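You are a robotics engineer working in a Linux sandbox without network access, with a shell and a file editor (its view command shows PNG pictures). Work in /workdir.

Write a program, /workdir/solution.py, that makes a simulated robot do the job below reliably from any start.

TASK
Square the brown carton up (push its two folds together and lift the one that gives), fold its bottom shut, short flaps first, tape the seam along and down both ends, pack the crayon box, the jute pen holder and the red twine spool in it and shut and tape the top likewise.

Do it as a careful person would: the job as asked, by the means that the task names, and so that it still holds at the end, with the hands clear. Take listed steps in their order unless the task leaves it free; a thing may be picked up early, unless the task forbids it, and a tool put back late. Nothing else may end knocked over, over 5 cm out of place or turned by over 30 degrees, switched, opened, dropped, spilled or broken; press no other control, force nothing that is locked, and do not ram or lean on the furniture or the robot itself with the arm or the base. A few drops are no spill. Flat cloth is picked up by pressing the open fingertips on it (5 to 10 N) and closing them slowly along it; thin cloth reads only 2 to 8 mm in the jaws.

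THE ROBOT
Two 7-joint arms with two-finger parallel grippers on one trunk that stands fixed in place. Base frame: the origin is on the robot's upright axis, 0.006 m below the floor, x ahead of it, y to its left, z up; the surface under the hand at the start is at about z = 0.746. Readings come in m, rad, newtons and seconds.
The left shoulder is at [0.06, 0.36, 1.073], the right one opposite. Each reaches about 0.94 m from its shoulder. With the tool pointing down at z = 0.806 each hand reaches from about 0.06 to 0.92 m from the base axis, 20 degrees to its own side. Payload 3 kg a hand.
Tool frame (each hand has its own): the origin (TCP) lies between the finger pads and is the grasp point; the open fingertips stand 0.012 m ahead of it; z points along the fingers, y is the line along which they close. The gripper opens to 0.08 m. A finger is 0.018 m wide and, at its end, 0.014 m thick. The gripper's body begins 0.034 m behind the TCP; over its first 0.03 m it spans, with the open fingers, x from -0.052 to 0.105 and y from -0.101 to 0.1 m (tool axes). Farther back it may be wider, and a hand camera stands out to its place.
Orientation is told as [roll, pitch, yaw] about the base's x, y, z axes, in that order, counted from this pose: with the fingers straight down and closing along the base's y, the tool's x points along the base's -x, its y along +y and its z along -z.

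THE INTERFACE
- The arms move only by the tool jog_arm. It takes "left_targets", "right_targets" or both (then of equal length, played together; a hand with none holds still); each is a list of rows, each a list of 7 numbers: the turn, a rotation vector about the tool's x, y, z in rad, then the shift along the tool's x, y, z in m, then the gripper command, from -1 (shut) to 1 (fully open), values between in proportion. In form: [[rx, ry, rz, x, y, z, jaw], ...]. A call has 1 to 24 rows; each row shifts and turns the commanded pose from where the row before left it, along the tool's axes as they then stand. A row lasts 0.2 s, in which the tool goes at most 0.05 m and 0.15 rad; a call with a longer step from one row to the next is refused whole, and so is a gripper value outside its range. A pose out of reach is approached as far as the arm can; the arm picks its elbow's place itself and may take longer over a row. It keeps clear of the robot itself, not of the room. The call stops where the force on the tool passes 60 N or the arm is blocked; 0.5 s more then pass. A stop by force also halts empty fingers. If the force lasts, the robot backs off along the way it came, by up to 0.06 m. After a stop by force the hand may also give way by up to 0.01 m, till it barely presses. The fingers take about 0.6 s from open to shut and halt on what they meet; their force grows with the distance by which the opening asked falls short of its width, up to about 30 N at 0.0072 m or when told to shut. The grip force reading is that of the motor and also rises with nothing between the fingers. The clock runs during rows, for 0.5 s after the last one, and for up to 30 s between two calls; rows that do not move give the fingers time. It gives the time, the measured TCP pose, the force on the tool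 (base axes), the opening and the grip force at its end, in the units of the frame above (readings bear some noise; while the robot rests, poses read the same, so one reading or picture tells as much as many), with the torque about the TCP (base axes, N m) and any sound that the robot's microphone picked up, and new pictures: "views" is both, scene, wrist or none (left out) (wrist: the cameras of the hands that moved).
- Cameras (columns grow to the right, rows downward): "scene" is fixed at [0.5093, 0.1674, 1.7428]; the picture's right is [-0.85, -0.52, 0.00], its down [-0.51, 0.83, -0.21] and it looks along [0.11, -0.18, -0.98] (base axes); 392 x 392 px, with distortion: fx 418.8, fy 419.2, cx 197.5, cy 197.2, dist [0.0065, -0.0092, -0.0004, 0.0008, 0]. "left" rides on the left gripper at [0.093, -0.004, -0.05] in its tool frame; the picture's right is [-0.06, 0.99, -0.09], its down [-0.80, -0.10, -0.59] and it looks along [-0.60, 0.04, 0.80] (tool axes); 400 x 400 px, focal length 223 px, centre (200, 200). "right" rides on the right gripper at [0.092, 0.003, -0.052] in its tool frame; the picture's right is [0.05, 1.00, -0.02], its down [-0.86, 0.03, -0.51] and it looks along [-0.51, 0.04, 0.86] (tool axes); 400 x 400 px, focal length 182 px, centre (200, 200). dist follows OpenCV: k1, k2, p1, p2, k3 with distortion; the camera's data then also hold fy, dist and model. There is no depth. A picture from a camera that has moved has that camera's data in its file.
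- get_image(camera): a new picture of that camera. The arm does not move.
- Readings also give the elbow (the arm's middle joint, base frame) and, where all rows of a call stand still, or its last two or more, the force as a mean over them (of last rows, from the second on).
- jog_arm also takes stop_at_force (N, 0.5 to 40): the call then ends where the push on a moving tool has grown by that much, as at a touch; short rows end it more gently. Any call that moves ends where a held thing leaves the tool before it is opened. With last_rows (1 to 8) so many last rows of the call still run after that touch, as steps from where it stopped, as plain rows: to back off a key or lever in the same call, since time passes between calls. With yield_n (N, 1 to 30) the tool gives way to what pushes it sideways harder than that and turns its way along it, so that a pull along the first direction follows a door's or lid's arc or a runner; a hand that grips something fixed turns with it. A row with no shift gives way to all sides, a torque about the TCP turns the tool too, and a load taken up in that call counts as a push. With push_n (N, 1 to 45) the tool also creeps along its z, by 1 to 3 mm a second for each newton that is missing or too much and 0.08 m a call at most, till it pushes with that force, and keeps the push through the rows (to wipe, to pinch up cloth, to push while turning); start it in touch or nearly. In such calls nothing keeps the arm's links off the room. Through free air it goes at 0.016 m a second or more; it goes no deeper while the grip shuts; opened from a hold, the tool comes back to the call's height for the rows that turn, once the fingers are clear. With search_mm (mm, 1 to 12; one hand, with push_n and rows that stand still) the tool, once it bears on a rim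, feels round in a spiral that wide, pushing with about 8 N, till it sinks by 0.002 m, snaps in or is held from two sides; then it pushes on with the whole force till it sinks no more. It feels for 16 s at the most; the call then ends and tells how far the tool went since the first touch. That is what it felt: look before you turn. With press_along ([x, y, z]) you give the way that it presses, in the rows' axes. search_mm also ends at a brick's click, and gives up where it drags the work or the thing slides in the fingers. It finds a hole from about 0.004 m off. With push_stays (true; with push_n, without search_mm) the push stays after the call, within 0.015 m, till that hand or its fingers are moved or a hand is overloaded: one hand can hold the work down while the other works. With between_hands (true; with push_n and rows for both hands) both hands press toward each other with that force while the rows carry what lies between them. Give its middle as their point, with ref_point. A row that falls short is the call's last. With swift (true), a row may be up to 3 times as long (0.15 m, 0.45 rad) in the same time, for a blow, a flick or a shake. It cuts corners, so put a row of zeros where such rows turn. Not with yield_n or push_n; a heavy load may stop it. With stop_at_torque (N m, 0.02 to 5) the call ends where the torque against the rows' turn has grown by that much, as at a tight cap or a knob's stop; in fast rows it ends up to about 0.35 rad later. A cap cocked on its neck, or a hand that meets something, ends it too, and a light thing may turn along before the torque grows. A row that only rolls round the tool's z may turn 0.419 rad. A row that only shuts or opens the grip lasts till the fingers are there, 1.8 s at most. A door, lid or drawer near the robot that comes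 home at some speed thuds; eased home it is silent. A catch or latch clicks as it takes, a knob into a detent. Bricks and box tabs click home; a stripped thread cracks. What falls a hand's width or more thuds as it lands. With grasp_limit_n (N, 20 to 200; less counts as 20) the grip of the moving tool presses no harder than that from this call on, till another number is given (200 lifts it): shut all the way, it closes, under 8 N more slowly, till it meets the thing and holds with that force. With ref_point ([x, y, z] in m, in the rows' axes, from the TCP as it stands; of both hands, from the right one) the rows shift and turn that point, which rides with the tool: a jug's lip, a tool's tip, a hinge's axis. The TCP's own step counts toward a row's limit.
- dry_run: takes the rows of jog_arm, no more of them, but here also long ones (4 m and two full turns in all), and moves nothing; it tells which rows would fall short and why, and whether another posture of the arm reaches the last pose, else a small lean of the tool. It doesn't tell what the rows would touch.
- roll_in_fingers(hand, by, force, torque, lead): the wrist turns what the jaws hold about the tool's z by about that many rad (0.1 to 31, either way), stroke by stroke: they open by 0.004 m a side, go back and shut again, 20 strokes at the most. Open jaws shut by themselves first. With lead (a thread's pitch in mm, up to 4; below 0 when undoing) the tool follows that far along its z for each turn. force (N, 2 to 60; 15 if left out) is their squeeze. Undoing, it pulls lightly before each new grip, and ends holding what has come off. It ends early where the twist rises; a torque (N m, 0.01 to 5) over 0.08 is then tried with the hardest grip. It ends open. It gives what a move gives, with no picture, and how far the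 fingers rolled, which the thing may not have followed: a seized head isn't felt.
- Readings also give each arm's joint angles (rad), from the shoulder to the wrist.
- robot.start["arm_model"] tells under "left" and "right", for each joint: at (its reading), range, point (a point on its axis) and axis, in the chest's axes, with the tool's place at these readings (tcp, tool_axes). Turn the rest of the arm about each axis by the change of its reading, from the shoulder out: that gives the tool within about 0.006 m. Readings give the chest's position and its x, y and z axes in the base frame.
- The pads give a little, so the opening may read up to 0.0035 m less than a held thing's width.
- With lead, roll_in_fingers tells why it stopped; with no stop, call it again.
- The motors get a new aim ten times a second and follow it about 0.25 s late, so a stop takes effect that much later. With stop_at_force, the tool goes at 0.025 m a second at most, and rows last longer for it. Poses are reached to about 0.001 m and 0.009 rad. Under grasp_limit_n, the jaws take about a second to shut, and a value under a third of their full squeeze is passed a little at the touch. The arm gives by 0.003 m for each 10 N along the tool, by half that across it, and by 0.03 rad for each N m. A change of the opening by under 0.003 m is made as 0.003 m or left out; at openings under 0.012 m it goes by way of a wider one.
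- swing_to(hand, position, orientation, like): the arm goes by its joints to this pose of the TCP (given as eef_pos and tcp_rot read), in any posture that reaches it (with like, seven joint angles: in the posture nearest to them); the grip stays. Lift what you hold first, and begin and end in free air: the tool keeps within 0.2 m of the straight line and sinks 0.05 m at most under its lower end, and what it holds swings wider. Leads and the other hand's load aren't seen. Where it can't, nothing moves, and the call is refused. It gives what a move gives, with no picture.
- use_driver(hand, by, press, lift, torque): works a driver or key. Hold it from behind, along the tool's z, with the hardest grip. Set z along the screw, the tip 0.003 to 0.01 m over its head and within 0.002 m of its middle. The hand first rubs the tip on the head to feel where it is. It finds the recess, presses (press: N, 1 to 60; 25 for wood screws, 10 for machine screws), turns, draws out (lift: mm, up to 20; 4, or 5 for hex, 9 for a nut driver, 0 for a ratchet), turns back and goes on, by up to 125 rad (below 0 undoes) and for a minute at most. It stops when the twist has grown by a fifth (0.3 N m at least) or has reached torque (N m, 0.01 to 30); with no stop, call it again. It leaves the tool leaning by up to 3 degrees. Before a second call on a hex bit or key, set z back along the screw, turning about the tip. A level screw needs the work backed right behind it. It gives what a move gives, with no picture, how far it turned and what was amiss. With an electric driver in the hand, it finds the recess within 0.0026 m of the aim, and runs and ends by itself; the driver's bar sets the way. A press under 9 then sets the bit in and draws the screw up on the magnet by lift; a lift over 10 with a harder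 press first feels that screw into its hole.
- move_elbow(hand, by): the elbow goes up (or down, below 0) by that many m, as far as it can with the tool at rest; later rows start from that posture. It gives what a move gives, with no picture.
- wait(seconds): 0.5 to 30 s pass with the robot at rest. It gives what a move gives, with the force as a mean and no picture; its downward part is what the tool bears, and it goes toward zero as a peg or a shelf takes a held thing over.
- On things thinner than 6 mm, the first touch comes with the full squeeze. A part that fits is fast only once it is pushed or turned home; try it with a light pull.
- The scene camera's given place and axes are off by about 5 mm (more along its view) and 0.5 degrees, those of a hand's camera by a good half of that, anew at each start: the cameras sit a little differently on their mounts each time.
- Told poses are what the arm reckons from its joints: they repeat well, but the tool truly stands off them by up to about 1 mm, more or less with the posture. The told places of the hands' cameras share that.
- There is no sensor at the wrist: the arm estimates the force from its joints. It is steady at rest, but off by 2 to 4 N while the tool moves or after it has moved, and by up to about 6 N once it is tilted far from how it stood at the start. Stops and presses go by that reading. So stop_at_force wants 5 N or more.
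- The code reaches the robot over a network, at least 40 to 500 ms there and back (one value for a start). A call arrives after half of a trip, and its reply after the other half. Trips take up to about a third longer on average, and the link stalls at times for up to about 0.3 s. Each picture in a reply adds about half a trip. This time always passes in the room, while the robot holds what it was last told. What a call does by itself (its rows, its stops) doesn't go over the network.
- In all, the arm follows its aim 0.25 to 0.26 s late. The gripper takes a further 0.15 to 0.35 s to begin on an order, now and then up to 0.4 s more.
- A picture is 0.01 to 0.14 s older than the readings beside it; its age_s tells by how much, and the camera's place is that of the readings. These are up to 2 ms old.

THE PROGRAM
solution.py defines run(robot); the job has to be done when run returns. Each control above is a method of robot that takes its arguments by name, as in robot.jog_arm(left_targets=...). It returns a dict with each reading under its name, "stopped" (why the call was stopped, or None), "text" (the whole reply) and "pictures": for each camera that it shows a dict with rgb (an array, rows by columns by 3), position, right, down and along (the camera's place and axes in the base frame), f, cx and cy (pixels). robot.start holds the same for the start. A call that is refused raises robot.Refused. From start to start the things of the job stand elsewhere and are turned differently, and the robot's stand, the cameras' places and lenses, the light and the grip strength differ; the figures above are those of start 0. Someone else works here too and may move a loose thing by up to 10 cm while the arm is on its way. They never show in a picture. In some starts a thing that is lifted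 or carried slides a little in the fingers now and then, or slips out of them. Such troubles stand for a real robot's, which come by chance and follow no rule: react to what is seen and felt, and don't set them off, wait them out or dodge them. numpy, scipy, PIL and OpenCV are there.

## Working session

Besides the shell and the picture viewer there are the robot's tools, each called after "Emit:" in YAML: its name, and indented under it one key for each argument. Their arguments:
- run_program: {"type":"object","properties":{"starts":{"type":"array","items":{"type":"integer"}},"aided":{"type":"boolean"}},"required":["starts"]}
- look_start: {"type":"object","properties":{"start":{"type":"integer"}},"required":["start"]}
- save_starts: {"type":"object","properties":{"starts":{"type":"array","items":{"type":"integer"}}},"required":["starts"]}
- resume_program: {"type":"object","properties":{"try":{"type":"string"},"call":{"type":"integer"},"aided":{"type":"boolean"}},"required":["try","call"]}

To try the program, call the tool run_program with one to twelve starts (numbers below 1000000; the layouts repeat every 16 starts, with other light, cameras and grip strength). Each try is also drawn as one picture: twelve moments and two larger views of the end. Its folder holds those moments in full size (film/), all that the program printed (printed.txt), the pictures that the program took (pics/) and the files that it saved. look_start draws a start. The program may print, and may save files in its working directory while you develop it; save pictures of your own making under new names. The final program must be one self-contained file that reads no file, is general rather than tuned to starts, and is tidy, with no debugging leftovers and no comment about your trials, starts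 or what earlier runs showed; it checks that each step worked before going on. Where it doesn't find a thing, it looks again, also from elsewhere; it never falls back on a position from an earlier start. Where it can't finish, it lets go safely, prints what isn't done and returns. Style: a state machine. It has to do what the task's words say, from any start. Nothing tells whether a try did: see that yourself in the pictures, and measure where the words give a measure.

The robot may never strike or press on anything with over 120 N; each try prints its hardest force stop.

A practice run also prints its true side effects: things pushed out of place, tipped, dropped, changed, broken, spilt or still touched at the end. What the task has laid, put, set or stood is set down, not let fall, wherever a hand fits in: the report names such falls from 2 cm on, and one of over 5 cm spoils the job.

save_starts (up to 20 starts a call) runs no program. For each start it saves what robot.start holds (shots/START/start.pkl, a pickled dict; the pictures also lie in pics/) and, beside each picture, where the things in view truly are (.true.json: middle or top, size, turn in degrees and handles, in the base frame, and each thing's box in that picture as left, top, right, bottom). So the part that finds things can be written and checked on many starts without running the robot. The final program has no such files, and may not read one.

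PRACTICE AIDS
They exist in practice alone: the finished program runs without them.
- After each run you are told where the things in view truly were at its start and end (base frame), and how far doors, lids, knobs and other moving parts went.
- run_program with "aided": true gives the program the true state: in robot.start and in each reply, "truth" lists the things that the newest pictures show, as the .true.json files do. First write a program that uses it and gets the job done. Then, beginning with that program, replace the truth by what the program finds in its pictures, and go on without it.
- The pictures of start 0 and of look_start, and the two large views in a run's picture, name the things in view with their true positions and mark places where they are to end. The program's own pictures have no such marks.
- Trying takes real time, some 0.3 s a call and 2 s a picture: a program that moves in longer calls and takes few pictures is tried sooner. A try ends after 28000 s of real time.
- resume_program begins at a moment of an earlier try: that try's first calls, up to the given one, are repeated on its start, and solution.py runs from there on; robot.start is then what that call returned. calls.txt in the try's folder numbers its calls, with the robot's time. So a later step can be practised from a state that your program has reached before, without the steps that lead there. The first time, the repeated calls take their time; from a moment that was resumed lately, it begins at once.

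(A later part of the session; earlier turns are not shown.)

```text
truly, parts that move: brown carton back bottom flap turns from 90 (shut) to 0 (open) degrees: 0 at the start, 0 to 90.3 on the way, 44.9 at the end; brown carton front bottom flap turns from 90 (shut) to 0 (open) degrees: 0 at the start, 0 to 90.3 on the way, 45 at the end; brown carton left bottom flap turns from 90 (shut) to 0 (open) degrees: 0 at the start, 0 to 168.1 on the way, 89.5 at the end; brown carton right bottom flap turns from 90 (shut) to 0 (open) degrees: -0 at the start, -0 to 171.8 on the way, 92 at the end; brown carton back wall turns from 90 (shut) to 0 (open) degrees: 178 at the start, 85.1 to 178 on the way, 92.6 at the end; brown carton left wall turns from 90 (shut) to 0 (open) degrees: 2 at the start, 2 to 94.9 on the way, 87.4 at the end; brown carton right wall turns from 90 (shut) to 0 (open) degrees: 2 at the start, 2 to 94.9 on the way, 87.4 at the end; brown carton back top flap turns from 90 (shut) to 0 (open) degrees: 0 at the start, -0.3 to 0.4 on the way, -0.2 at the end
tape: stopped in row 8 (right hand): the held thing left the tool; the commanded pose is now the measured one
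retrieve: the tape gun is out of reach
retrieve: the right hand fell short
retrieve: the tape gun is out of reach
retrieve: the right hand fell short
Not done: shutting and taping the bottom, packing the crayon box, packing the twine spool, packing the pen holder, shutting and taping the top, putting the tape gun back

start 1022: the program ran to its end; ended at 780 s after 390 calls; force stops 0; side effects: none; picture: runs/119_start1022/film.png
truly, at the start (base frame, m): brown carton middle [0.571, 0.155, 0.741], turned -36.0 degrees; crayon box middle [0.637, 0.43, 0.751], turned 94.0 degrees; brown carton inside top [0.543, 0.117, 0.818], turned -36.0 degrees; jute pen holder middle [0.413, 0.312, 0.776], turned -19.0 degrees; red twine spool middle [0.508, 0.422, 0.761], turned -61.0 degrees; brown carton back bottom flap middle [0.638, -0.008, 0.75], turned to 0.0 degrees (shut 90.0, open 0.0); brown carton back wall middle [0.692, 0.066, 0.75], turned to 178.0 degrees (shut 90.0, open 0.0); brown carton front bottom flap middle [0.517, 0.081, 0.741], turned to 0.0 degrees (shut 90.0, open 0.0); brown carton left bottom flap middle [0.491, 0.105, 0.747], turned to 0.0 degrees (shut 90.0, open 0.0); brown carton back top flap middle [0.746, 0.14, 0.75], turned to 0.0 degrees (shut 90.0, open 0.0); brown carton left wall middle [0.542, 0.175, 0.747], turned to 2.0 degrees (shut 90.0, open 0.0); carton leaflet middle [0.926, -0.028, 0.872], turned -107.0 degrees; red tape gun middle [0.578, -0.313, 0.768], turned 56.0 degrees; brown carton left top flap middle [0.594, 0.246, 0.747], turned to 0.0 degrees (shut 90.0, open 0.0); brown carton front top flap middle [0.625, 0.228, 0.741], turned to 0.0 degrees (shut 90.0, open 0.0)
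truly, at the end (base frame, m): brown carton middle [0.524, 0.092, 0.794], turned -2.0 degrees; brown carton left top flap middle [0.451, 0.018, 0.843], turned to 90.4 degrees (shut 90.0, open 0.0); brown carton front top flap middle [0.523, 0.053, 0.847], turned to 90.4 degrees (shut 90.0, open 0.0); brown carton back top flap middle [0.527, -0.024, 0.847], turned to 90.3 degrees (shut 90.0, open 0.0); brown carton left wall middle [0.413, 0.018, 0.794], turned to 87.5 degrees (shut 90.0, open 0.0); brown carton back wall middle [0.526, -0.062, 0.794], turned to 92.5 degrees (shut 90.0, open 0.0); red tape gun middle [0.581, -0.315, 0.768], turned 57.0 degrees
truly, parts that move: brown carton back bottom flap turns from 90 (shut) to 0 (open) degrees: 0 at the start, -0.1 to 90.3 on the way, 90 at the end; brown carton back wall turns from 90 (shut) to 0 (open) degrees: 178 at the start, 84.1 to 178 on the way, 92.5 at the end; brown carton front bottom flap turns from 90 (shut) to 0 (open) degrees: 0 at the start, 0 to 90.3 on the way, 90 at the end; brown carton left bottom flap turns from 90 (shut) to 0 (open) degrees: 0 at the start, 0 to 170.8 on the way, 89.7 at the end; brown carton back top flap turns from 90 (shut) to 0 (open) degrees: 0 at the start, -96.6 to 90.4 on the way, 90.3 at the end; brown carton left wall turns from 90 (shut) to 0 (open) degrees: 2 at the start, 2 to 95.9 on the way, 87.5 at the end; brown carton left top flap turns from 90 (shut) to 0 (open) degrees: 0 at the start, 0 to 170.9 on the way, 90.4 at the end; brown carton front top flap turns from 90 (shut) to 0 (open) degrees: 0 at the start, -97.7 to 90.4 on the way, 90.4 at the end
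Done.

start 1023: the program ran to its end; ended at 806 s after 411 calls; force stops 0; side effects: none; picture: runs/119_start1023/film.png
truly, at the start (base frame, m): brown carton middle [0.633, 0.046, 0.734], turned -106.0 degrees; crayon box middle [0.828, 0.285, 0.743], turned 17.0 degrees; brown carton inside top [0.588, 0.059, 0.811], turned -106.0 degrees; jute pen holder middle [0.645, 0.431, 0.768], turned -83.0 degrees; red twine spool middle [0.587, 0.244, 0.754], turned 166.0 degrees; brown carton back bottom flap middle [0.505, -0.074, 0.743], turned to 0.0 degrees (shut 90.0, open 0.0); brown carton back wall middle [0.593, -0.098, 0.743], turned to 178.0 degrees (shut 90.0, open 0.0); brown carton right bottom flap middle [0.499, -0.109, 0.737], turned to -0.0 degrees (shut 90.0, open 0.0); brown carton right wall middle [0.583, -0.132, 0.737], turned to 2.0 degrees (shut 90.0, open 0.0); brown carton front bottom flap middle [0.545, 0.071, 0.734], turned to 0.0 degrees (shut 90.0, open 0.0); brown carton left bottom flap middle [0.559, 0.103, 0.741], turned to 0.0 degrees (shut 90.0, open 0.0); brown carton left wall middle [0.643, 0.08, 0.741], turned to 2.0 degrees (shut 90.0, open 0.0); brown carton back top flap middle [0.681, -0.123, 0.743], turned to 0.0 degrees (shut 90.0, open 0.0); brown carton front top flap middle [0.721, 0.021, 0.734], turned to 0.0 degrees (shut 90.0, open 0.0); brown carton left top flap middle [0.727, 0.056, 0.741], turned to 0.0 degrees (shut 90.0, open 0.0); red tape gun middle [0.704, -0.287, 0.761], turned 13.0 degrees
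truly, at the end (base frame, m): brown carton middle [0.6, 0.078, 0.787], turned -9.0 degrees; brown carton left top flap middle [0.518, 0.015, 0.836], turned to 90.2 degrees (shut 90.0, open 0.0); brown carton front top flap middle [0.594, 0.04, 0.84], turned to 90.3 degrees (shut 90.0, open 0.0); brown carton back top flap middle [0.588, -0.037, 0.84], turned to 90.3 degrees (shut 90.0, open 0.0); brown carton back wall middle [0.581, -0.075, 0.787], turned to 92.6 degrees (shut 90.0, open 0.0); brown carton left wall middle [0.48, 0.019, 0.787], turned to 87.4 degrees (shut 90.0, open 0.0); brown carton right top flap middle [0.663, -0.012, 0.836], turned to 90.4 degrees (shut 90.0, open 0.0); brown carton right wall middle [0.701, -0.017, 0.787], turned to 87.4 degrees (shut 90.0, open 0.0); red tape gun middle [0.707, -0.286, 0.761], turned 14.0 degrees
truly, parts that move: brown carton back bottom flap turns from 90 (shut) to 0 (open) degrees: 0 at the start, 0 to 90.3 on the way, 90 at the end; brown carton back wall turns from 90 (shut) to 0 (open) degrees: 178 at the start, 84.9 to 178 on the way, 92.6 at the end; brown carton right bottom flap turns from 90 (shut) to 0 (open) degrees: -0 at the start, -0 to 168.4 on the way, 89.7 at the end; brown carton right wall turns from 90 (shut) to 0 (open) degrees: 2 at the start, 2 to 95.1 on the way, 87.4 at the end; brown carton front bottom flap turns from 90 (shut) to 0 (open) degrees: 0 at the start, 0 to 90.3 on the way, 90 at the end; brown carton left bottom flap turns from 90 (shut) to 0 (open) degrees: 0 at the start, 0 to 171.2 on the way, 89.7 at the end; brown carton left wall turns from 90 (shut) to 0 (open) degrees: 2 at the start, 2 to 95.1 on the way, 87.4 at the end; brown carton back top flap turns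 from 90 (shut) to 0 (open) degrees: 0 at the start, -97.2 to 90.3 on the way, 90.3 at the end
Done.
```

View /workdir/runs/119_start1021/film.png

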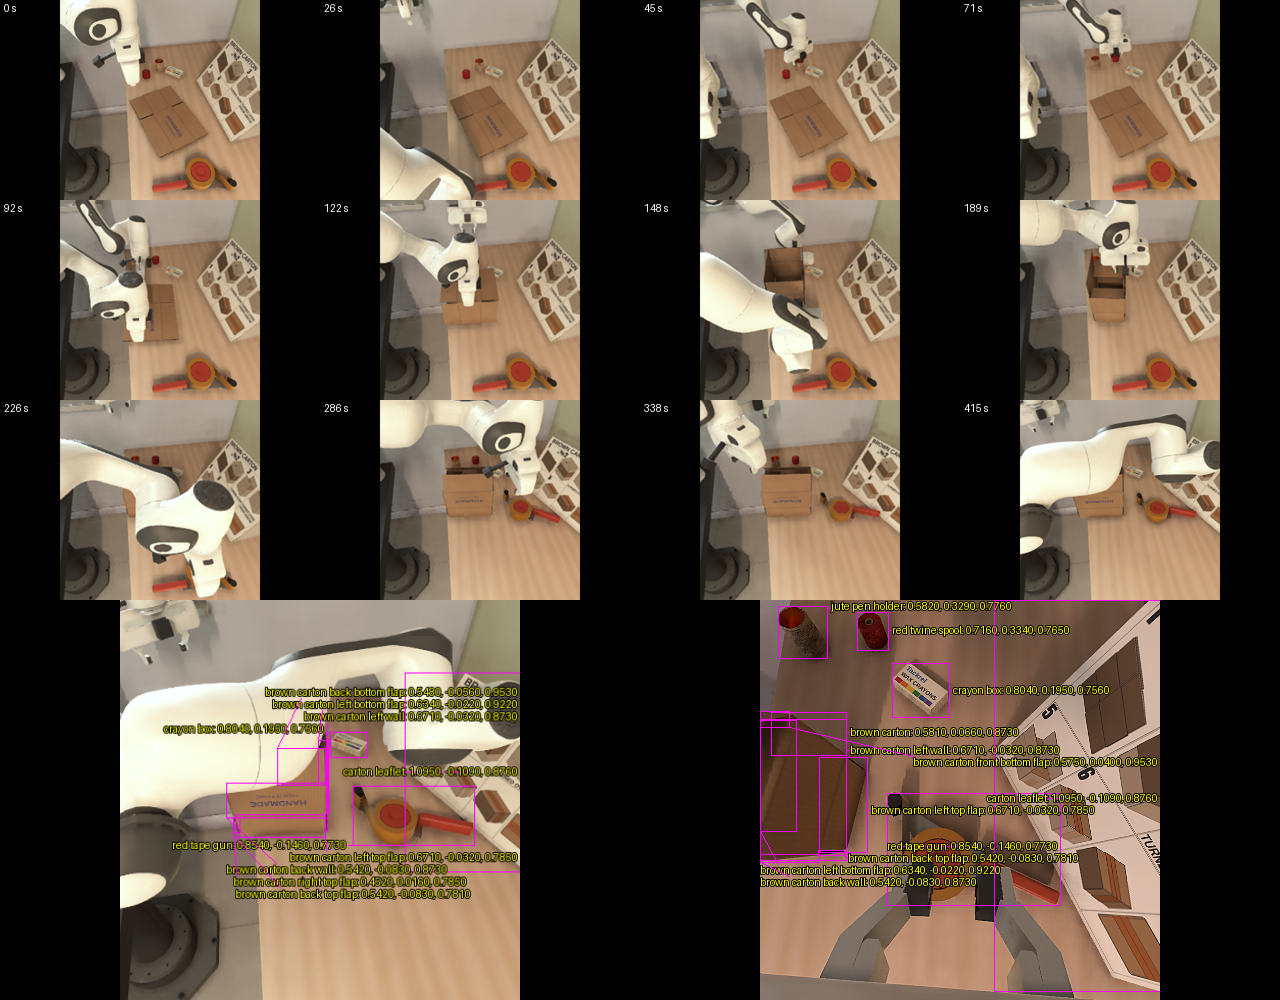

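```bash
cd /workdir && cp solution.py solution_119.py && ls src && wc -l src/* && cat mont.py && ls runs/119_start1021 runs/119_start1021/film && cat runs/119_start1021/printed.txt && tail -60 runs/119_start1021/calls.txt | cut -c1-220
```

```text
a_geom.py
b_vision.py
c_shapes.py
d_carton.py
dev.py
e_hands.py
f_room.py
g_job.py
   95 src/a_geom.py
  162 src/b_vision.py
   98 src/c_shapes.py
  122 src/d_carton.py
   85 src/dev.py
  155 src/e_hands.py
  374 src/f_room.py
  836 src/g_job.py
 1927 total
import sys, cv2, numpy as np
def mont(files, out, cols=3, scale=1.0, labels=None):
    ims=[cv2.imread(f) if isinstance(f,str) else f for f in files]
    h=max(i.shape[0] for i in ims); w=max(i.shape[1] for i in ims)
    rows=(len(ims)+cols-1)//cols
    M=np.zeros((rows*h,cols*w,3),np.uint8)
    for k,i in enumerate(ims):
        r,c=divmod(k,cols); M[r*h:r*h+i.shape[0],c*w:c*w+i.shape[1]]=i
    if scale!=1: M=cv2.resize(M,None,fx=scale,fy=scale,interpolation=cv2.INTER_CUBIC if scale>1 else cv2.INTER_AREA)
    if labels:
        for k,l in enumerate(labels):
            r,c=divmod(k,cols); cv2.putText(M,str(l),(int(c*w*scale)+3,int(r*h*scale)+14),0,0.45,(0,255,255),1)
    cv2.imwrite(out,M)
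if __name__=='__main__':
    fs=sys.argv[4:]
    mont(fs,sys.argv[1],int(sys.argv[2]),float(sys.argv[3]),['/'.join(f.split('/')[-3:]) for f in fs] if len(fs)>1 else None)
runs/119_start1021:
calls.txt
film
film.png
pics
printed.txt
solution.py

runs/119_start1021/film:
00_0s.png
01_26s.png
02_45s.png
03_71s.png
04_92s.png
05_122s.png
06_148s.png
07_189s.png
08_226s.png
09_286s.png
10_338s.png
11_415s.png
tape: stopped in row 8 (right hand): the held thing left the tool; the commanded pose is now the measured one
retrieve: the tape gun is out of reach
retrieve: the right hand fell short
retrieve: the tape gun is out of reach
retrieve: the right hand fell short
Not done: shutting and taping the bottom, packing the crayon box, packing the twine spool, packing the pen holder, shutting and taping the top, putting the tape gun back
185 324.4 s jog_arm
186 326.0 s jog_arm
187 327.5 s jog_arm
188 329.1 s jog_arm
189 329.8 s jog_arm
190 330.6 s jog_arm
191 335.3 s jog_arm
192 336.8 s swing_to
193 338.1 s swing_to
194 338.1 s get_image
195 338.2 s get_image
196 341.2 s jog_arm
197 343.4 s jog_arm
198 343.4 s get_image
199 346.4 s jog_arm
200 346.4 s get_image
201 348.3 s jog_arm
202 348.3 s dry_run
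203 348.4 s dry_run
204 352.3 s jog_arm
205 353.1 s move_elbow
206 354.6 s jog_arm
207 354.7 s get_image
208 356.5 s jog_arm
209 357.3 s jog_arm
210 358.0 s jog_arm
211 361.9 s jog_arm
212 362.7 s swing_to
213 364.5 s swing_to
214 364.5 s get_image
215 364.6 s get_image
216 367.3 s jog_arm
217 369.6 s jog_arm
218 369.7 s get_image
219 372.7 s jog_arm
220 372.7 s get_image
221 374.3 s jog_arm
222 374.4 s dry_run
223 377.7 s jog_arm
224 378.6 s move_elbow
225 379.9 s jog_arm
226 380.0 s get_image
227 381.6 s jog_arm
228 381.6 s get_image
229 383.2 s jog_arm
230 387.7 s jog_arm
231 392.2 s jog_arm
232 393.8 s jog_arm
233 394.5 s jog_arm
234 396.4 s jog_arm
235 398.1 s jog_arm
236 399.1 s jog_arm
237 400.8 s jog_arm
238 405.6 s jog_arm
239 409.3 s jog_arm
240 410.9 s jog_arm
241 412.4 s jog_arm
242 414.0 s jog_arm
243 414.7 s jog_arm
244 415.5 s jog_arm
```

```bash
cd /workdir && sed -n 1,420p src/g_job.py
```

```text
ROLLER, LEG, FAR_PITCH, NEAR_PITCH = vec(GUN_GRIP - GUN_ROLLER[0], GUN_ROLLER[1], 0), 0.044, -36, 66


class Job:
    """The job as a state machine: each state is a method that does one step, checks it and gives the next state."""

    def __init__(self, robot):
        self.hands, self.room = Hands(robot), Room()
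        self.carton = self.gun_home = self.held = self.lost = None
        self.taped, self.setbacks = set(), Counter()
        self.lookouts = cycle([(0.36, 0.27, 1.2), (0.4, 0.22, 1.14), (0.32, 0.32, 1.15)])

    # Looking

    def rest(self, place, height, bearings=(130, -130)):
        """Both hands go to either side above a place, and give their views of it."""
        poses = {hand: Frame(place.point + 0.2 * outward + height * Z, leaning(outward, 5, outward), OPEN)
                 for hand, outward in zip(HANDS, (toward(place.yaw + angle) for angle in bearings))}
        with suppress(Shortfall):
            self.hands.move({hand: [pose] for hand, pose in poses.items()})
        for hand, pose in poses.items():
            self.hands.relax(hand, pose)
        self.hands.trail.clear()
        return [self.hands.view(hand) for hand in HANDS]

    def stand_back(self):
        """Raises the hands out of the scene camera's way, to another place each time."""
        x, y, z = next(self.lookouts)
        self.hands.both(lambda side: [Frame((x, side * y, z), DOWN, OPEN)])
        self.hands.trail.clear()

    def make_way(self, hand):
        """Takes the other hand out of this one's way."""
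        other, side = next(pair for pair in HANDS.items() if pair[0] != hand)
        aside = 0.27 + (max(side * self.carton.place.point[1], 0) if self.carton else 0)
        self.hands.one(other, Frame((0.35, side * aside, 1.08), self.hands.aim[other].axes))

    def see_flat(self):
        room = self.room
        views = self.rest(Place(room.flat.point, room.flat.yaw / 2), 0.3)
        score, place = search(views, FLAT, room.flat, square_grid(0.13, 0.13, 0.012), 0.012, 45, 5)[0]
        if score < 0.25:
            raise Setback("the flat carton is not where it was")
        shift, room.flat = place.distance(room.flat), place
        return shift

    def see_carton(self, views=None, **expected):
        """Looks at the carton, from other sides too if it shows poorly, and takes the best look."""
        carton, looks = replace(self.carton, **expected), []
        for bearings, sure in (((130, -130), 0.26), ((90, -90), 0.24), ((160, -50), 0.21)):
            looks.append(carton.fitted(views or self.rest(carton.place, 0.34 if carton.upright else 0.4, bearings)))
            score, seen = max(looks, key=lambda look: look[0])
            if score > sure:
                self.carton = seen
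                return seen
            views = None
        raise Setback("the carton does not stand as it should")

    def see_thing(self, thing, span=0.13):
        """Looks for a thing near where it was, from where its hand is, and tells whether it is there."""
        views = [self.hands.view(thing.hand)]
        shifts = square_grid(span, span, 0.008)
        near = thing.find(views, thing.place, square_grid(0.016, 0.016, 0.008), 0.008)
        far = thing.find(views, thing.place, shifts[self.room.clearance(thing.place.world(shifts), thing) > 0.015], 0.008)
        there = near[0] > 0.8 * thing.sure
        moved = far[0] > max(thing.sure, near[0] + 0.08 * there)
        if there or moved:
            place, thing.sizes = polish(views, thing.shape, (far if moved else near)[1], type(thing).sizes, thing.slack)
            thing.place = Place(place.point, place.yaw if thing.period else thing.place.yaw)
        return there or moved

    def seek(self, forms, views, near=None, beside=None):
        """The score, place and form of the best match on the table, near a place or else where beside(spots) > 0."""
        room, step = self.room, 0.024 if forms[0] is self.room.gun else 0.012
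        bodies = [room.leaflet.world(LEAFLET[:, :3]), *(thing.hull() for thing in room.others(forms[0]))]
        for view, body in product(views, bodies + ([self.carton.hull()] if self.carton else [])):
            view.hide(body)
        middle = near or room.table.moved(0.28)
        shifts = square_grid(0.17, 0.17, step) if near else square_grid(0.29, TABLE_HALF, step)
        free = room.clearance(middle.world(shifts), forms[0]) > 0.015
        if beside:
            free &= beside(middle.world(shifts)) > 0
        return max(((*form.find(views, middle, shifts[free], step), form) for form in forms), key=lambda found: found[0])

    def look_down(self, place):
        """Two views of a place from the nearer hand, turned two ways."""
        hand = self.room.nearer_hand(place.point)
        self.make_way(hand)
        for camera in (HANDS[hand] * Y, -X):
            self.hands.one(hand, Frame(self.room.lookout(hand, place.point), tool_axes(-Z, camera), OPEN))
            yield self.hands.view(hand)

    def hunt(self, thing):
        """Looks for a thing where it was last and then all over the table, and gives it as it lies, if it is found."""
        forms, tried = [thing, *thing.tumbles()], []
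        place = Place((*thing.place.point[:2], self.room.table.point[2]))
        for _ in range(4):
            if tried:
                self.stand_back()
                views = [View(self.hands.picture("scene")), *map(self.hands.view, HANDS)]
                place = self.seek(forms, views, beside=lambda spots: np.linalg.norm(spots[:, None] - tried, axis=2).min(1) - 0.06)[1]
            tried.append(place.point)
            score, place, form = self.seek(forms, list(self.look_down(place)), near=place)
            self.hands.trail.clear()
            if score > form.sure:
                thing.place = form.place = place
                return form
        return None

    # Getting ready

    def survey(self):
        self.room = room = Room()
        hands, start = self.hands, self.hands.robot.start
        self.stand_back()
        views = [View(hands.picture("scene"))]
        for hand in HANDS:
            picture = hands.picture(hand)
            hands.mount_error[hand] = mount_error([(View(start["pictures"][hand]), hands.pose(hand, start)),
                                                   (View(picture), hands.pose(hand))])
            views.append(View(picture, hands.pose(hand), hands.mount_error[hand]))
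        score, flat = search(views, FLAT, Place((0.58, 0, 0.74)), square_grid(0.24, 0.62, 0.024), 0.024, 72, 8, 20)[0]
        views += self.rest(Place(flat.point, bearing(flat.point)), 0.36)
        near = square_grid(0.03, 0.03, 0.006)
        score, flat = max((search(views[1:], FLAT, flat.moved(z=z), near, 0.006, 6, 2, 1)[0]
                           for z in np.arange(-0.03, 0.031, 0.004)), key=lambda pair: pair[0])
        if score < 0.25:
            raise Setback("the flat carton is not to be seen")
        room.flat = flat
        front = Place(flat.point, bearing(flat.point)).moved(-0.2)
        room.table = search(views, TABLE, front, square_grid(0.2, 0.3, 0.03), 0.03, 36, 4, 20)[0][1]
        room.leaflet = search(views, LEAFLET, room.table.moved(0.42), square_grid(0.18, 0.36, 0.024), 0.024, 42, 7, 20)[0][1]
        for thing in room.loose:
            score, thing.place, _ = self.seek([thing], views, beside=room.from_flat)
            if score < 0.6 * thing.sure and self.hunt(thing) is not thing:
                raise Setback(f"the {thing.name} is not to be seen")
        return self.feel_table

    def feel_table(self):
        hands, room = self.hands, self.room
        self.stand_back()
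        hand, spot = room.bare_spot()
        pose = Frame(spot + TIP * Z, DOWN, 0.02)
        hands.one(hand, pose.shifted(0.2 * Z), pose.shifted(0.015 * Z))
        if not hands.one(hand, pose.shifted(-0.015 * Z), step=0.0006, stop_at_force=6):
            raise Setback("the table is not where it was seen")
        room.set_height(hands.pose(hand).point[2] - TIP)
        hands.one(hand, pose.shifted(0.25 * Z))
        self.gun_home = room.gun.place
        room.choose_work_place()
        return self.make_room

    def make_room(self):
        room = self.room
        for thing in (room.gun, room.holder, room.spool, room.box):
            if room.in_the_way(thing):
                self.park(thing)
                if room.in_the_way(thing):
                    raise Setback(f"there is no room for the {thing.name}")
                return self.make_room
        return self.slide

    def slide(self):
        """The hands slide the flat carton by its folds to where it is squared."""
        room = self.room
        if self.see_flat() > 0.03:
            return self.make_room
        if room.flat.near(room.squaring, 0.012, 3):
            return self.square
        used, x, way = next(room.slides())
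        if len(used) == 1:
            self.make_way(used[0])

        def hold(side, off, height):
            axes = leaning(side * Y, 7, -X)
            return Frame(vec(x, side * (FLAT_HALF + off), height) - axes @ (0, side * OPEN / 2, TIP), axes, OPEN)

        def through(*stations, **pace):
            self.hands.move({hand: [carried(place, hold(HANDS[hand], *how)) for place, *how in stations] for hand in used}, **pace)

        through((way[0], 0.008, 0.13), (way[0], 0.008, 0.025))
        through((way[0], 0.008, 0.002), (way[0], -0.004, 0.002), step=0.005)
        through(*((place, -0.004, 0.002) for place in way[1:]), (way[-1], 0.008, 0.006), (way[-1], 0.008, 0.1),
                step=0.015, spin=0.08)
        room.flat = way[-1]
        return self.slide

    # Picking and placing

    def clearance(self, points, thing):
        return np.minimum(self.room.clearance(points, thing), self.carton.distance(points) if self.carton else 1)

    def from_carton(self, hand, pose):
        """The room between the carton and a hand with its forearm, also on the way down past a flap that hangs over."""
        if not self.carton:
            return 1
        centres, radii = hand_balls(pose)
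        free = self.carton.distance(np.array([centres, centres + 0.04 * Z])) - radii
        return min(free.min(), self.carton.distance(self.room.forearm(hand, pose)).min() - 0.08)

    def hand_clearance(self, pose, thing):
        centres, radii = hand_balls(pose)
        free = self.room.clearance(centres, thing) - radii
        return min(free.min(), self.room.wrist_room(pose.at(z=-WRIST)), self.from_carton(thing.hand, pose))

    def leeway(self, pose, thing):
        """What a hand has to spare in a pose, of room and of reach."""
        return min(self.hand_clearance(pose, thing), 0.785 - self.room.stretch(thing.hand, pose.at(z=-WRIST)))

    def parking(self, thing, *grips):
        """The best place to set a thing down with these grips that keeps the arm off the carton, and to fetch it from."""
        def lack(place):
            later = max((self.leeway(carried(place, grip), thing) for grip in thing.working_grips()), default=0)
            return -min(0, later, *(self.from_carton(thing.hand, carried(place, grip)) for grip in grips))

        return min(self.room.parkings(thing, grips), key=lambda choice: choice[0] + 3 * lack(choice[1]))[1]

    def choose_grip(self, thing, grips):
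        """The grip, if any, that has room and comes most easily to the thing's hand."""
        def cost(grip):
            pose = carried(thing.place, grip)
            return 30 * max(0.015 - self.hand_clearance(pose, thing), 0) + (twist(thing.hand, pose.axes) / 250) ** 2 + grip.axes[2, 2]

        for grip in sorted(grips, key=cost):
            pose = carried(thing.place, grip)
            if self.leeway(pose, thing) > -0.015 and self.hands.reaches(thing.hand, pose.shifted(0.22 * Z), pose):
                return grip
        return None

    def approach(self, thing, grips):
        """Brings the hand to just above a thing, looking at it twice on the way, and gives the grip out of grips()."""
        hands, seen = self.hands, True
        for _ in range(4):
            grip = seen and self.choose_grip(thing, grips())
            if not grip:
                break
            hands.one(thing.hand, carried(thing.place, grip).shifted(0.22 * Z))
            hands.raise_elbow(thing.hand)
            hands.trail.clear()
            for height in (0.13, 0.05):
                was = thing.place
                hands.one(thing.hand, carried(was, grip).shifted(height * Z), step=0.025)
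                seen = self.see_thing(thing)
                if not (seen and was.near(thing.place, 0.02, 15)):
                    break
            else:
                return grip
            hands.retrace()
        self.lost = self.lost or thing
        raise Setback(f"the {thing.name} is " + ("out of reach" if seen else "not where it was seen"))

    def take(self, thing, grips=None):
        hands, hand, grip = self.hands, thing.hand, self.approach(thing, grips or thing.grips)
        pose = carried(thing.place, grip)
        if hands.one(hand, pose.shifted(0.04 * Z), pose, step=0.005, stop_at_force=8):
            self.lost = self.lost or thing
            raise Setback(f"the fingers met something on the way down to the {thing.name}")
        excess = hands.grip(hand, 0, grasp_limit_n=thing.squeeze) - thing.width
        if not -0.008 < excess < 0.008 + 0.03 * abs(grip.axes[2, 1]):  # a slanting grip is wider
            raise Setback(f"the fingers did not get the {thing.name}")
        self.held = thing
        return grip

    def put(self, pose, place, deeper=0.002):
        """Lowers what is held to a pose of the hand, or until it stands, and leaves it at that place."""
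        hands, thing, hand = self.hands, self.held, self.held.hand
        if self.lost_hold():
            raise Setback(f"the {thing.name} has slipped out")
        hands.one(hand, pose.shifted(0.02 * Z, 0), step=0.02)
        hands.one(hand, pose.shifted(-deeper * Z, 0), step=0.003, stop_at_force=8)
        hands.grip(hand, hands.pose(hand).gap + 0.014)
        hands.trail.clear()
        self.held, thing.place = None, place
        if abs(pose.axes[2, 1]) > 0.3:  # a finger is under it
            hands.one(hand, hands.aim[hand].shifted(-0.08 * pose.axes[:, 2]), step=0.008)
        hands.one(hand, hands.aim[hand].shifted(0.2 * Z), step=0.025)

    def park(self, thing, place=None):
        """Carries a thing out of the way, or to a place, as low as the others allow, and sets it down."""
        def merit(lift):
            steps = [step.moved(z=lift) for step in way]
            return min(0, *(self.hand_clearance(carried(step, grip), thing) for step in steps),
                       *(self.clearance(thing.hull(step), thing).min() - 0.012 for step in steps)) - 0.02 * lift

        self.make_way(thing.hand)
        grip = self.take(thing)
        place = place or self.parking(thing, grip)
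        before, after = (twist(thing.hand, end.axes @ grip.axes) for end in (thing.place, place))
        way = [thing.place, *thing.place.way_to(Place(place.point, thing.place.yaw + after - before))]
        lift = max((0.085 if thing is self.room.gun else 0.02, 0.09, 0.15, 0.22, 0.29), key=merit)
        self.hands.one(thing.hand, *(carried(step, grip).shifted(lift * Z, 0) for step in way), step=0.025)
        self.put(carried(way[-1], grip), way[-1])

    # Squaring the carton and turning it

    def square(self):
        """One hand backs a fold while the other pushes the opposite fold toward it and lifts it, if it gives."""
        hands, flat, side = self.hands, self.room.flat, self.room.backed
        backer, lifter = list(HANDS)[::side]
        outward = side * flat.left

        def fold(angle):
            return flat.point + outward * (FLAT_HALF - 0.04 * min(1, 1 - cos(angle)))

        def backing(angle, push, rise=0.0):
            lean = np.clip((angle - 50) / 2, 0, 22)
            height = 0.001 + 0.018 * sin(lean)
            block = vec(0.046 * cos(lean) - 0.055 * sin(lean), height + 0.046 * sin(lean) + 0.055 * cos(lean))
            inward = min(-BOARD * sin(angle), ((block[1] - BOARD) * cos(angle) - BOARD) / sin(angle) - block[0])
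            axes = leaning(outward, lean, outward)
            return Frame(fold(angle) - outward * (inward + push) + Z * (height + rise) - axes @ (-0.009, 0, TIP), axes, 0.04)

        def lifting(angle, push, rise=0.0):
            axes = leaning(-outward, 4.5, -flat.ahead)
            pad = fold(angle) - outward * (0.22 + 0.15 * cos(angle) + BOARD * sin(angle) - push)
            return Frame(pad + Z * (0.003 + 0.15 * sin(angle) + rise) - axes @ (0, -side * OPEN / 2, TIP), axes, OPEN)

        def through(stations, step=0.005):
            hands.move({backer: [backing(*s) for s in stations], lifter: [lifting(*s) for s in stations]}, step=step)

        through([(2, -0.015, 0.15), (2, -0.008, 0.02), (2, -0.008)], 0.03)
        through([(2, 0.01), (4, 0.014), (7, 0.016), (10, 0.012)])
        through([(15, 0.008), (20, 0.006), (30, 0.005), (40, 0.004), (48, 0.003)])
        if np.linalg.norm(hands.force(lifter)) > 16:
            self.room.backed = -side
            raise Setback(f"the {lifter} fold does not give")
        through([(angle, 0.003) for angle in range(60, 91, 10)])
        hands.move({backer: [backing(97, 0.003)], lifter: [lifting(97, 0.003, -0.003)]}, step=0.005)
        hands.one(backer, backing(97, -0.012), backing(97, -0.02, 0.003), backing(97, -0.025, 0.04),
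                  backing(97, -0.1, 0.15), backing(97, -0.14, 0.25))
        hands.one(lifter, *(lifting(angle, 0, -0.004) for angle in (100, 110, 120, 127, 133, 127, 120, 110, 100, 90)),
                  lifting(90, -0.005, 0.05), step=0.01)
        self.carton = Carton(Place(fold(90) - 0.11 * outward, flat.yaw), "lying", skew=14 * side)
        return self.stand_up

    def roll_over(self, half, grasp, release, tilt):
        """Both hands squeeze the carton, lift it, roll its near side up and set it on the rolling place, which it gives.

        grasp and release are where the fingertips are at first and at last, as (ahead, up) from the carton's place."""
        hands, place, goal = self.hands, self.carton.place, self.room.rolling
        start, target = place.at(grasp[0], 0, grasp[1]), goal.at(release[0], 0, release[1])
        top = vec(*(start + target)[:2] / 2, place.point[2] + 0.192)

        def squeeze(side, point, roll, reach=half - 0.003):
            middle = Place(point, np.interp(roll, (0, 90), (place.yaw, goal.yaw)))
            camera, dip = Z * sin(roll) - middle.ahead * cos(roll), tilt * roll / 90
            axes = tool_axes(-side * middle.left * cos(dip) - camera * sin(dip), camera)
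            return Frame(middle.at(y=side * (reach + 0.009 * sin(dip))) - axes @ (0, 0, TIP), axes, 0.03)

        def above(side, off, rise, lean):
            outward = side * place.left
            return Frame(start + (half + off) * outward + rise * Z, leaning(outward, lean, -place.ahead), 0.03)

        def beside(side, rise):
            return squeeze(side, start + rise * Z, 0, half + 0.025 + 0.12 * max(sin(-side * self.carton.skew), 0))

        hands.both(lambda side: [above(side, 0.11, 0.16, 0), above(side, 0.06, 0.14, 50)])
        hands.raise_elbow("left")
        hands.both(lambda side: [beside(side, 0.11)])
        hands.raise_elbow("left")
        hands.both(lambda side: [beside(side, 0)])
        hands.both(lambda side: [squeeze(side, start, 0)], step=0.005)
        hands.both(lambda side: [squeeze(side, top, roll) for roll in range(0, 91, 10)]
                   + [squeeze(side, target + 0.01 * Z, 90)], step=0.02, spin=0.1)
        hands.both(lambda side: [squeeze(side, target, 90), squeeze(side, target, 90, half + 0.025)], step=0.004)
        hands.trail.clear()
        hands.both(lambda side: [squeeze(side, vec(*target[:2], place.point[2] + 0.28), 90, half + 0.035)])
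        return goal

    def stand_up(self):
        if abs(self.see_carton().skew) > 35:
            raise Setback("the carton does not stay square")
        place = self.roll_over(HALF_LENGTH, (0, 0.118), (0.04, 0.129), 0)
        self.see_carton(place=place, stance="across", skew=0)
        return self.fold_short

    def tip_on_end(self):
        place = self.roll_over(HALF_WIDTH, (0, 0.129), (0.035, 0.114), 8)
        self.see_carton(place=place.moved(0.035), stance="on end")
        return self.set_upright

    def set_upright(self):
        place = self.roll_over(HALF_WIDTH, (-0.035, 0.145), (0.031, 0.09), 8)
        self.see_carton(place=place, stance="along", upright=True, flaps=(0, 0, 0, 0), shut=False)
        return self.spread

    def bring_back(self):
        """The hands straddle two opposite corners of a carton that has been pushed away, and slide it to the work place."""
        place, work = self.carton.place, self.room.work

        def hold(side, off, rise=0.0):
            outward, corner = side * toward(135), vec(-side * HALF_LENGTH, side * HALF_WIDTH, self.carton.top - 0.018 + rise)
            return touching(leaning(outward, 12 if side > 0 else 0, outward), 0.05, corner + (off - 0.025) * outward, outward)

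        def through(*stations, **pace):
            self.hands.both(lambda side: [carried(at, hold(side, *how)) for at, *how in stations], **pace)

        through((place, 0.018, 0.08), (place, 0.018))
        through(*((at, -0.002) for at in (place, *place.way_to(work))), (work, 0.018), step=0.008)
        self.hands.trail.clear()
        through((work, 0.018, 0.12))
        if not self.see_carton(place=work).place.near(work, 0.03, 10):
            raise Setback("the carton did not come along")
        return self.tape

    def swivel(self, stance):
        """The right hand pinches a long flap and turns the carton by a quarter, back onto the work place."""
        carton, work = self.carton, self.room.work
        outward, quarter = (X, -90) if carton.stance == "across" else (-Y, 90)
        axes = tool_axes(-Z, np.cross(outward, Z))
        pinch = Frame(outward * HALF_WIDTH + Z * (carton.top + 0.058), axes, 0)
        lean = -0.06 * sin(carton.flaps[3]) * outward
        first = carried(carton.place, pinch.shifted(lean, 0.06))
        self.hands.move({"left": [self.hands.aim["left"].shifted(0.12 * carton.place.left)],
                         "right": [first.shifted(0.08 * Z), first]})
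        self.hands.one("right", carried(carton.place, pinch.shifted(0, 0.04)), step=0.01)
        if not 0.0015 < self.hands.grip("right", 0, grasp_limit_n=200) < 0.006:
            raise Setback("the fingers did not get the flap")
        self.hands.one("right", *(carried(place, pinch) for place in carton.place.way_to(work.moved(yaw=quarter), 20)))
        self.hands.grip("right", 0.05)
```

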